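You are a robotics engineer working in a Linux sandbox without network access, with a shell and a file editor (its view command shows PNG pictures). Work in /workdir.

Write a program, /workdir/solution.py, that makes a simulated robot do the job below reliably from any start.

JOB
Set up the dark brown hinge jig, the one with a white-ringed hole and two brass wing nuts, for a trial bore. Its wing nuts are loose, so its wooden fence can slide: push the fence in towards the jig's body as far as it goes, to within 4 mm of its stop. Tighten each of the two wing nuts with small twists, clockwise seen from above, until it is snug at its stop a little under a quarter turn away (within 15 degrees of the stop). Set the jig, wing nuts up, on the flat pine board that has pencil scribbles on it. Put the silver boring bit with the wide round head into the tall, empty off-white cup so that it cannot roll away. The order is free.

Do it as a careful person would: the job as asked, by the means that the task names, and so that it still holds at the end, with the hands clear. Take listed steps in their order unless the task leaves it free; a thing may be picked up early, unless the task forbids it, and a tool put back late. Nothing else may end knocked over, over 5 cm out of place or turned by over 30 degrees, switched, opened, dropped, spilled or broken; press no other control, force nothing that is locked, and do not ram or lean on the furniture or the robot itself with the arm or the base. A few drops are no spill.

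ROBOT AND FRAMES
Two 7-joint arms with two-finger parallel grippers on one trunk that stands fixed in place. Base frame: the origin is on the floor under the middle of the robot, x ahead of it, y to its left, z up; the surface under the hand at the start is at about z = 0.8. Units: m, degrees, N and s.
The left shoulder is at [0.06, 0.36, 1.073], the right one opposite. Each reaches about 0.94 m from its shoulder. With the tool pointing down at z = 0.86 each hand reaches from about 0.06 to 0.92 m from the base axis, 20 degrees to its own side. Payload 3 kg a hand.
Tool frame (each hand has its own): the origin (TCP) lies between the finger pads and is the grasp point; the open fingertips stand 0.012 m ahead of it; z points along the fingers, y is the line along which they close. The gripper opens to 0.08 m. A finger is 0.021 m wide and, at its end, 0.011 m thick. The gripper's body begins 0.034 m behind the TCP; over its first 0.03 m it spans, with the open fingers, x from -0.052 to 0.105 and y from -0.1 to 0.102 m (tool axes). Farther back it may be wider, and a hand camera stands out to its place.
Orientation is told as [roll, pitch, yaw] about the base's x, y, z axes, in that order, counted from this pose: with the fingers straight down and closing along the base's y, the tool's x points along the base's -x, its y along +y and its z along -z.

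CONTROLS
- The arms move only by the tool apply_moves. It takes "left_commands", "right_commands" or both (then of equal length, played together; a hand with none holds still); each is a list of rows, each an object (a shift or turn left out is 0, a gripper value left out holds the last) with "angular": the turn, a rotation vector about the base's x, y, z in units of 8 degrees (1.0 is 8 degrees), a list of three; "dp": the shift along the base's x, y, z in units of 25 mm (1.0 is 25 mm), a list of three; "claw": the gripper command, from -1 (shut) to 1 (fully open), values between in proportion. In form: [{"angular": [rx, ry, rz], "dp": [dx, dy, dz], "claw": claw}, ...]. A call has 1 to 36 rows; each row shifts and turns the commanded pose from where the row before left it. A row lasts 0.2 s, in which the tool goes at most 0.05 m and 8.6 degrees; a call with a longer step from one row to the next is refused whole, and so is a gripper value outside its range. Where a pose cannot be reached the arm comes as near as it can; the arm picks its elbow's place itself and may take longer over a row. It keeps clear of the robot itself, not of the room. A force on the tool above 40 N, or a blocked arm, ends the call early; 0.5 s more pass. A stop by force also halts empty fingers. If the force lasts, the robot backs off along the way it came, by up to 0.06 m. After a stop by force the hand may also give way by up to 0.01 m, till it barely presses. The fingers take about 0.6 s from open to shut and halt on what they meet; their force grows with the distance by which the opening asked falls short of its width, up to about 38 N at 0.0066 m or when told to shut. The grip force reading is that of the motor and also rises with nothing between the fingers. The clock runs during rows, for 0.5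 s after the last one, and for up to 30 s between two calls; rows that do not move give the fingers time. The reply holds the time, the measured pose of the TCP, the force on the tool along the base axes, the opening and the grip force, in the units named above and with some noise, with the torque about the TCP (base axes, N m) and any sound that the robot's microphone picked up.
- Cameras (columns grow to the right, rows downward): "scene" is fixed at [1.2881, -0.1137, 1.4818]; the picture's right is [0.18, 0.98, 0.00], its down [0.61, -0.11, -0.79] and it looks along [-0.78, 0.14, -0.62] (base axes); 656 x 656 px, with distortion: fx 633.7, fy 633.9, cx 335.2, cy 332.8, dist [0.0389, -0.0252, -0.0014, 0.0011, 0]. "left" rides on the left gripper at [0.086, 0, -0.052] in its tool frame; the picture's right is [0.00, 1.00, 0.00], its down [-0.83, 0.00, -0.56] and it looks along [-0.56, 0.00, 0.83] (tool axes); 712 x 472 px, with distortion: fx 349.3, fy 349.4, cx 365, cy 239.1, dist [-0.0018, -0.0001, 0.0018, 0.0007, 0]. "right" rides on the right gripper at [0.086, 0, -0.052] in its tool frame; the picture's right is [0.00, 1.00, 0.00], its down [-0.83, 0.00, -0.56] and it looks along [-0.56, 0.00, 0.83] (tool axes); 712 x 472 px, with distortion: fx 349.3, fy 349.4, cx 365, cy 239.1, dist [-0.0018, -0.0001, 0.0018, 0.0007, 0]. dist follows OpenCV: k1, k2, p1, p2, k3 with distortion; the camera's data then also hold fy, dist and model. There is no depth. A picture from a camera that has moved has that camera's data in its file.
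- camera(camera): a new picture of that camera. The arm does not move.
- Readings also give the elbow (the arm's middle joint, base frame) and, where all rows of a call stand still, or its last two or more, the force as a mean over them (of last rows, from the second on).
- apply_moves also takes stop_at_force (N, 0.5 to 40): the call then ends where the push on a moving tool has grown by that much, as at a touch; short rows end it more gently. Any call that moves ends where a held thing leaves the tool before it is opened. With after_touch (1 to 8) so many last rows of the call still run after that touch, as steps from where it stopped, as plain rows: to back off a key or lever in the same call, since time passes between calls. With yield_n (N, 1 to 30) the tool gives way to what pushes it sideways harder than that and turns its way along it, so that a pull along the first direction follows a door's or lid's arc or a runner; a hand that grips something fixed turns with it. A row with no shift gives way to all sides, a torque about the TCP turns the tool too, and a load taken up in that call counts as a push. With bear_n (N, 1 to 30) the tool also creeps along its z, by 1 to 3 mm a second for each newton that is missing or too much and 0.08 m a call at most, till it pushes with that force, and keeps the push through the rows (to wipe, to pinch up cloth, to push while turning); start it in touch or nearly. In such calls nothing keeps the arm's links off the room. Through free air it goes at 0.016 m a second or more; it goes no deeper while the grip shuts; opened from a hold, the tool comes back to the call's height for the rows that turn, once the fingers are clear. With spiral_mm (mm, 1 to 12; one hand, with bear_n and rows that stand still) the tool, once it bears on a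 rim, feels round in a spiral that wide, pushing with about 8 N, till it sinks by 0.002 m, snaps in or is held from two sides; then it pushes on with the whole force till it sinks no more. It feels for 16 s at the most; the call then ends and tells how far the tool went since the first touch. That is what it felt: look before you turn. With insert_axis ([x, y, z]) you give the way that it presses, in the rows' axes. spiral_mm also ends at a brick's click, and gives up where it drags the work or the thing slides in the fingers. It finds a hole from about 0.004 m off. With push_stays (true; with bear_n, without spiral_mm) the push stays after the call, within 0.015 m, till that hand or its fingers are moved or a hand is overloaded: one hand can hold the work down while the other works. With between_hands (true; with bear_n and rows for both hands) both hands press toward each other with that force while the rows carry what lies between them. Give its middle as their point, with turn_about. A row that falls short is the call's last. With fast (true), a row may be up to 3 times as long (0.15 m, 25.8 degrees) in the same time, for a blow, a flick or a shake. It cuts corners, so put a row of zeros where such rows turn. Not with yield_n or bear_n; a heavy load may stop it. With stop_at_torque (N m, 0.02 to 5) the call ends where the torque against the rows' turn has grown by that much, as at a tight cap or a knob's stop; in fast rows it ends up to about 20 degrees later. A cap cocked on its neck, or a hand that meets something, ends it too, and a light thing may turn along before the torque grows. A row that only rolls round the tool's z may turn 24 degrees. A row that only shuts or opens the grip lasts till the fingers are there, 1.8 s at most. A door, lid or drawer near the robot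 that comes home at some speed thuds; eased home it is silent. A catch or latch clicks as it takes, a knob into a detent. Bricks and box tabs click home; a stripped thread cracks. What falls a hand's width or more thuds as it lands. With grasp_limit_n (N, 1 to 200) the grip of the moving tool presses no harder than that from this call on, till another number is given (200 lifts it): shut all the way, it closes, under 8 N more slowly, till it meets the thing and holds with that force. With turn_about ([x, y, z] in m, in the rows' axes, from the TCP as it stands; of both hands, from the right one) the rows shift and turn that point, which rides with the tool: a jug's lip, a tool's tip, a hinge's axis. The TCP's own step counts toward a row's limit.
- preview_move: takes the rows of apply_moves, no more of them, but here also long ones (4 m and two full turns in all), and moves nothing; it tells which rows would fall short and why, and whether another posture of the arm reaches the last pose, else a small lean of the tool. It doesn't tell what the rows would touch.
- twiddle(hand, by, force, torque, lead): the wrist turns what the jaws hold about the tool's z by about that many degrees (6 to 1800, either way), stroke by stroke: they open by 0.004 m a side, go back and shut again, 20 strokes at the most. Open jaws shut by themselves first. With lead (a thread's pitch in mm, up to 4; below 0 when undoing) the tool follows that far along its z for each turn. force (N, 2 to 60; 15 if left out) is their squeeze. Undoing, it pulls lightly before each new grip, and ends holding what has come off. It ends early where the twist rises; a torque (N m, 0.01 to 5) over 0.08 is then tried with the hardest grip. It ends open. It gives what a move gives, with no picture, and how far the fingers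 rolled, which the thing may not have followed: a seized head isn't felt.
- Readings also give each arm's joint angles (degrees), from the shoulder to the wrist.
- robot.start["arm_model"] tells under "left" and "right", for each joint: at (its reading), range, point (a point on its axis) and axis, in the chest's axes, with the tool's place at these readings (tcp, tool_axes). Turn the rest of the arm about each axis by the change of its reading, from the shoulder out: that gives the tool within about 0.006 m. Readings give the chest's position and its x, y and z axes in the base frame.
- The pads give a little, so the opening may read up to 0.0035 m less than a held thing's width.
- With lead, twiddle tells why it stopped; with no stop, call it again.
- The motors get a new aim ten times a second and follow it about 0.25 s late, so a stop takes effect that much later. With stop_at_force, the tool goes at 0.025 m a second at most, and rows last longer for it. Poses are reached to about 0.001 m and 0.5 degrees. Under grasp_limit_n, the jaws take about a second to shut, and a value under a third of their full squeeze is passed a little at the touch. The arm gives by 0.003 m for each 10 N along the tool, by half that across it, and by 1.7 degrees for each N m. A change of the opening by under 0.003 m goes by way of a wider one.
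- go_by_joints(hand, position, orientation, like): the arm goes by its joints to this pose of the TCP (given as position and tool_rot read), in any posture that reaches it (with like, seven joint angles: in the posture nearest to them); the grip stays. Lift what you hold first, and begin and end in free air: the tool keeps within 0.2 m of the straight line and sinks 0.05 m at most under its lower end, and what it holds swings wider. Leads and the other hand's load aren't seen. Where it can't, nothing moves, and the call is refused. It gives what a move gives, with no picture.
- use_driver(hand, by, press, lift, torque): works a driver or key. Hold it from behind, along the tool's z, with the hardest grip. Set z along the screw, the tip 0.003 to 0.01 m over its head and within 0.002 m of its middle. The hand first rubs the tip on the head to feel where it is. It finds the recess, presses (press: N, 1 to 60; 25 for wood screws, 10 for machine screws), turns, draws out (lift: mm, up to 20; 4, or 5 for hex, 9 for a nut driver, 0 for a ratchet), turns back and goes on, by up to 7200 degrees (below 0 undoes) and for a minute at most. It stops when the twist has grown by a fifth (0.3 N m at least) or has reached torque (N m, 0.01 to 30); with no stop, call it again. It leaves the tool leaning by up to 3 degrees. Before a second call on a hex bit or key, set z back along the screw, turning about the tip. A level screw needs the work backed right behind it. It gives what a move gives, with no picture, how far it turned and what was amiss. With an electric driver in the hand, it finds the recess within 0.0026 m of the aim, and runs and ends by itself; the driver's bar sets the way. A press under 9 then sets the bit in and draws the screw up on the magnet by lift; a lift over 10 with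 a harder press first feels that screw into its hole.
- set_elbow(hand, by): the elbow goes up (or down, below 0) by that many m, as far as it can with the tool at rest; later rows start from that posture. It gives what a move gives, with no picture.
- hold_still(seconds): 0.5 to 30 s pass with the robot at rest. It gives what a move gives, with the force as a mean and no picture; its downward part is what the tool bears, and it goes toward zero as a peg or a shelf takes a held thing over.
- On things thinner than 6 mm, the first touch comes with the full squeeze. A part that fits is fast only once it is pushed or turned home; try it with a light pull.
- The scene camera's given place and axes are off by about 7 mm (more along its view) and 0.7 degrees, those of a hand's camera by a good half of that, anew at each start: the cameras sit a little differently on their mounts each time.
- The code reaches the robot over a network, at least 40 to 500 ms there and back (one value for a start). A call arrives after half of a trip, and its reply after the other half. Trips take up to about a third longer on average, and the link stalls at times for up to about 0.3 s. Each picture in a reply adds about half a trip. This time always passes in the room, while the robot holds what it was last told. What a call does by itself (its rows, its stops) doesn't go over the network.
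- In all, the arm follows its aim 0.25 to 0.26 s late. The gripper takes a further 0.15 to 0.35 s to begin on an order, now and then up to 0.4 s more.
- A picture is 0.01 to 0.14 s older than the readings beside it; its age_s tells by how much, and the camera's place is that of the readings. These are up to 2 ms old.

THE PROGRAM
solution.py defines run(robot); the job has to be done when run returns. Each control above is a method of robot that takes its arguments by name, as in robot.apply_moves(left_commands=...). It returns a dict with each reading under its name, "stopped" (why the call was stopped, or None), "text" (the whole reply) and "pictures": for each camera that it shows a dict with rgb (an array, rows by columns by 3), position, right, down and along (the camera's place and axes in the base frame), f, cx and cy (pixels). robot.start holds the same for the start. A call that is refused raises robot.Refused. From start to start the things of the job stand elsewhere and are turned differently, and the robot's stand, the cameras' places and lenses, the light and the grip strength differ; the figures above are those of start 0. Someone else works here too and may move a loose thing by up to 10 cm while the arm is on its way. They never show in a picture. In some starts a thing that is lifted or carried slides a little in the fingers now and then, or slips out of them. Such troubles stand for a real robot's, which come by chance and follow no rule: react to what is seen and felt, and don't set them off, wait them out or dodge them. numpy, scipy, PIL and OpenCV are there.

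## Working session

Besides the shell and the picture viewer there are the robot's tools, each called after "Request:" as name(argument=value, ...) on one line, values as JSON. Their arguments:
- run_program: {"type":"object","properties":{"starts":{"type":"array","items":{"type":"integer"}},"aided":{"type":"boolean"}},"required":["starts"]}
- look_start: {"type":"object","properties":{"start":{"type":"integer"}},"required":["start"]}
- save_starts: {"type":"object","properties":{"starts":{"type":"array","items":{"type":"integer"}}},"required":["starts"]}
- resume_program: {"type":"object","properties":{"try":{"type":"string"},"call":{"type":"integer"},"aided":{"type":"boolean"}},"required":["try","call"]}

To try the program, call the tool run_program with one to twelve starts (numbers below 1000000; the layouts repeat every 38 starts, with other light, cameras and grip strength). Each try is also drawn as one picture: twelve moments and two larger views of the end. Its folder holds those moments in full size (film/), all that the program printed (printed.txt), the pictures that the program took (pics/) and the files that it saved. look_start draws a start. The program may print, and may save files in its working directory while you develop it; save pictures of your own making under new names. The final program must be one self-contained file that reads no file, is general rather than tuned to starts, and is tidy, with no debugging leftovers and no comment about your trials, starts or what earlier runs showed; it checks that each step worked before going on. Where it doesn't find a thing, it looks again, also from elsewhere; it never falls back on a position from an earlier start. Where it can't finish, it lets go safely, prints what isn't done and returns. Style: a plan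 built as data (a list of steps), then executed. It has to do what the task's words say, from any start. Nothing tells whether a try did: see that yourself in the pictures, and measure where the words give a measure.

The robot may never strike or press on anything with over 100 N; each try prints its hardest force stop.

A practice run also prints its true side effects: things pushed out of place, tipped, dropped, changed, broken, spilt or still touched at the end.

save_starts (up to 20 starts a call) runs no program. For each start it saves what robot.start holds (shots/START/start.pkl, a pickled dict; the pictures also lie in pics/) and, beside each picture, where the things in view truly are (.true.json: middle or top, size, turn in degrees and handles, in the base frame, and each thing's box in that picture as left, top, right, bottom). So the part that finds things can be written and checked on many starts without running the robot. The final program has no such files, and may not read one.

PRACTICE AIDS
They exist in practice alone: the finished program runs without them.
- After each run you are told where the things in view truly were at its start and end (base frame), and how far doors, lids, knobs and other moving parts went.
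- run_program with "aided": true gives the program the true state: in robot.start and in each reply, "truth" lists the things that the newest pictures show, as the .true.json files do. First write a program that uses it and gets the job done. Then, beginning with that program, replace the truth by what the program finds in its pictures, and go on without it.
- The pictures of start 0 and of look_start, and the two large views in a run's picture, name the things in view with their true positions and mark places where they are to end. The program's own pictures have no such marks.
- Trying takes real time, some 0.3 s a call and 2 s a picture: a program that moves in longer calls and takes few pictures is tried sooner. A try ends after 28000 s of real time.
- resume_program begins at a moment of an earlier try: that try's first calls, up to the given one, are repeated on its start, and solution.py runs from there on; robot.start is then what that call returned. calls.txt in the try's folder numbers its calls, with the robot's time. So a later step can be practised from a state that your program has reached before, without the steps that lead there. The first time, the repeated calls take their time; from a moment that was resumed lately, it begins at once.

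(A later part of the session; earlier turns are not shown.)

```bash
cd /workdir && for d in $(ls -dt runs/* | head -45); do if [ -f $d/printed.txt ]; then echo "== $d: $(grep -E '^(Setback|Not done|Done)' $d/printed.txt | cut -c1-75 | tr '\n' '|')"; else echo "== $d (no printed.txt): $(ls $d | head -5 | tr '\n' ' ')"; fi; done
```

```text
== runs/047_start340: Setback: the jig did not come down on the board.|Setback: the jig did not come down on the board.|Done: the boring bit is in the cup; the jig is on the board with its fence |
== runs/047_start343: Done: the boring bit is in the cup; the jig is on the board with its fence |
== runs/047_start341: Done: the boring bit is in the cup; the jig is on the board with its fence |
== runs/047_start339: Done: the boring bit is in the cup; the jig is on the board with its fence |
== runs/047_start342: Done: the boring bit is in the cup; the jig is on the board with its fence |
== runs/046_start337: Setback: the boring bit slipped out of the right hand.|Setback: the boring bit slipped out of the right hand.|Done: the boring bit is in the cup; the jig is on the board with its fence |
== runs/046_start338: Setback: the hinge jig slipped out of the right hand.|Done: the boring bit is in the cup; the jig is on the board with its fence |
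== runs/046_start335: Done: the boring bit is in the cup; the jig is on the board with its fence |
== runs/046_start334: Done: the boring bit is in the cup; the jig is on the board with its fence |
== runs/046_start336: Done: the boring bit is in the cup; the jig is on the board with its fence |
== runs/045_start333: Setback: the boring bit slipped out of the left hand.|Setback: the hinge jig slipped out of the left hand.|Done: the boring bit is in the cup; the jig is on the board with its fence |
== runs/045_start332: Setback: the fingers are 0 mm apart, so they do not hold the boring bit.|Done: the boring bit is in the cup; the jig is on the board with its fence |
== runs/045_start328: Done: the boring bit is in the cup; the jig is on the board with its fence |
== runs/045_start330: Setback: the boring bit slipped out of the right hand.|Done: the boring bit is in the cup; the jig is on the board with its fence |
== runs/045_start331: Done: the boring bit is in the cup; the jig is on the board with its fence |
== runs/045_start329: Done: the boring bit is in the cup; the jig is on the board with its fence |
== runs/044_start322: Setback: the hinge jig slipped out of the right hand.|Done: the boring bit is in the cup; the jig is on the board with its fence |
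== runs/044_start326: Done: the boring bit is in the cup; the jig is on the board with its fence |
== runs/044_start323: Done: the boring bit is in the cup; the jig is on the board with its fence |
== runs/044_start324: Done: the boring bit is in the cup; the jig is on the board with its fence |
== runs/044_start325: Done: the boring bit is in the cup; the jig is on the board with its fence |
== runs/044_start327: Done: the boring bit is in the cup; the jig is on the board with its fence |
== runs/043_start320: Done: the boring bit is in the cup; the jig is on the board with its fence |
== runs/043_start318: Setback: the fingers are 0 mm apart, so they do not hold the boring bit.|Done: the boring bit is in the cup; the jig is on the board with its fence |
== runs/043_start316: Done: the boring bit is in the cup; the jig is on the board with its fence |
== runs/043_start321: Done: the boring bit is in the cup; the jig is on the board with its fence |
== runs/043_start319: Done: the boring bit is in the cup; the jig is on the board with its fence |
== runs/043_start317: Done: the boring bit is in the cup; the jig is on the board with its fence |
== runs/029_start94: 
== runs/028_start143: Setback: the boring bit slipped out of the left hand.|Setback: no hand reaches the hinge jig.|Setback: no hand reaches the hinge jig.|Setback: no hand reaches the hinge jig.|Done: the boring bit is in the cup; the jig is on the board with its fence |
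== runs/028_start131: Setback: the boring bit slipped out of the right hand.|Setback: the left hand did not arrive (stopped in row 3 (left hand): the fo|Setback: the left hand did not arrive (stopped in row 4 (left hand): the fo|Setback: the left hand did not arrive (stopped in row 4 (left hand): the fo|Done: the boring bit is in the cup; the jig is on the board with its fence |
== runs/028_start130: Setback: the bit did not come down on the cup's bottom.|Setback: the right arm refused a move (it found no way there; nothing moved|Setback: the right arm refused a move (it found no way there; nothing moved|Setback: the right arm refused a move (it found no way there; nothing moved|Setback: the right arm refused a move (it found no way there; nothing moved|Setback: the right arm refused a move (it found no way there; nothing moved|Setback: the right arm refused a move (it found no way there; nothing moved|Setback: the right arm refused a move (it found no way there; nothing moved|Setback: the right arm refused a move (it found no way there; nothing moved|Setback: the right arm refused a move (it found no way there; nothing moved|Setback: the right arm refused a move (it found no way there; nothing moved|Setback: the right arm refused a move (it found no way there; nothing moved|Not done: the boring bit is in the cup.|
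== runs/028_start123: Setback: the right hand did not arrive (stopped in row 8 (right hand): the |Setback: the left hand did not arrive (stopped in row 3 (left hand): the fo|Setback: the left hand did not arrive (stopped in row 3 (left hand): the fo|Setback: the left hand did not arrive (stopped in row 2 (left hand): the fo|Done: the boring bit is in the cup; the jig is on the board with its fence |
== runs/028_start121: Setback: the left hand did not arrive (stopped in row 4 (left hand): the fo|Done: the boring bit is in the cup; the jig is on the board with its fence |
== runs/027_start94: 
== runs/026_start94: 
== runs/025_start94: 
== runs/025_start87: 
== runs/042_start313: Setback: the right hand was stopped on its way.|Setback: the hinge jig slipped out of the left hand.|Done: the boring bit is in the cup; the jig is on the board with its fence |
== runs/042_start310: Done: the boring bit is in the cup; the jig is on the board with its fence |
== runs/042_start312: Done: the boring bit is in the cup; the jig is on the board with its fence |
== runs/042_start315: Done: the boring bit is in the cup; the jig is on the board with its fence |
== runs/042_start311: Setback: the hinge jig slipped out of the left hand.|Done: the boring bit is in the cup; the jig is on the board with its fence |
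== runs/042_start314: Done: the boring bit is in the cup; the jig is on the board with its fence |
== runs/041_start306: Done: the boring bit is in the cup; the jig is on the board with its fence |
```

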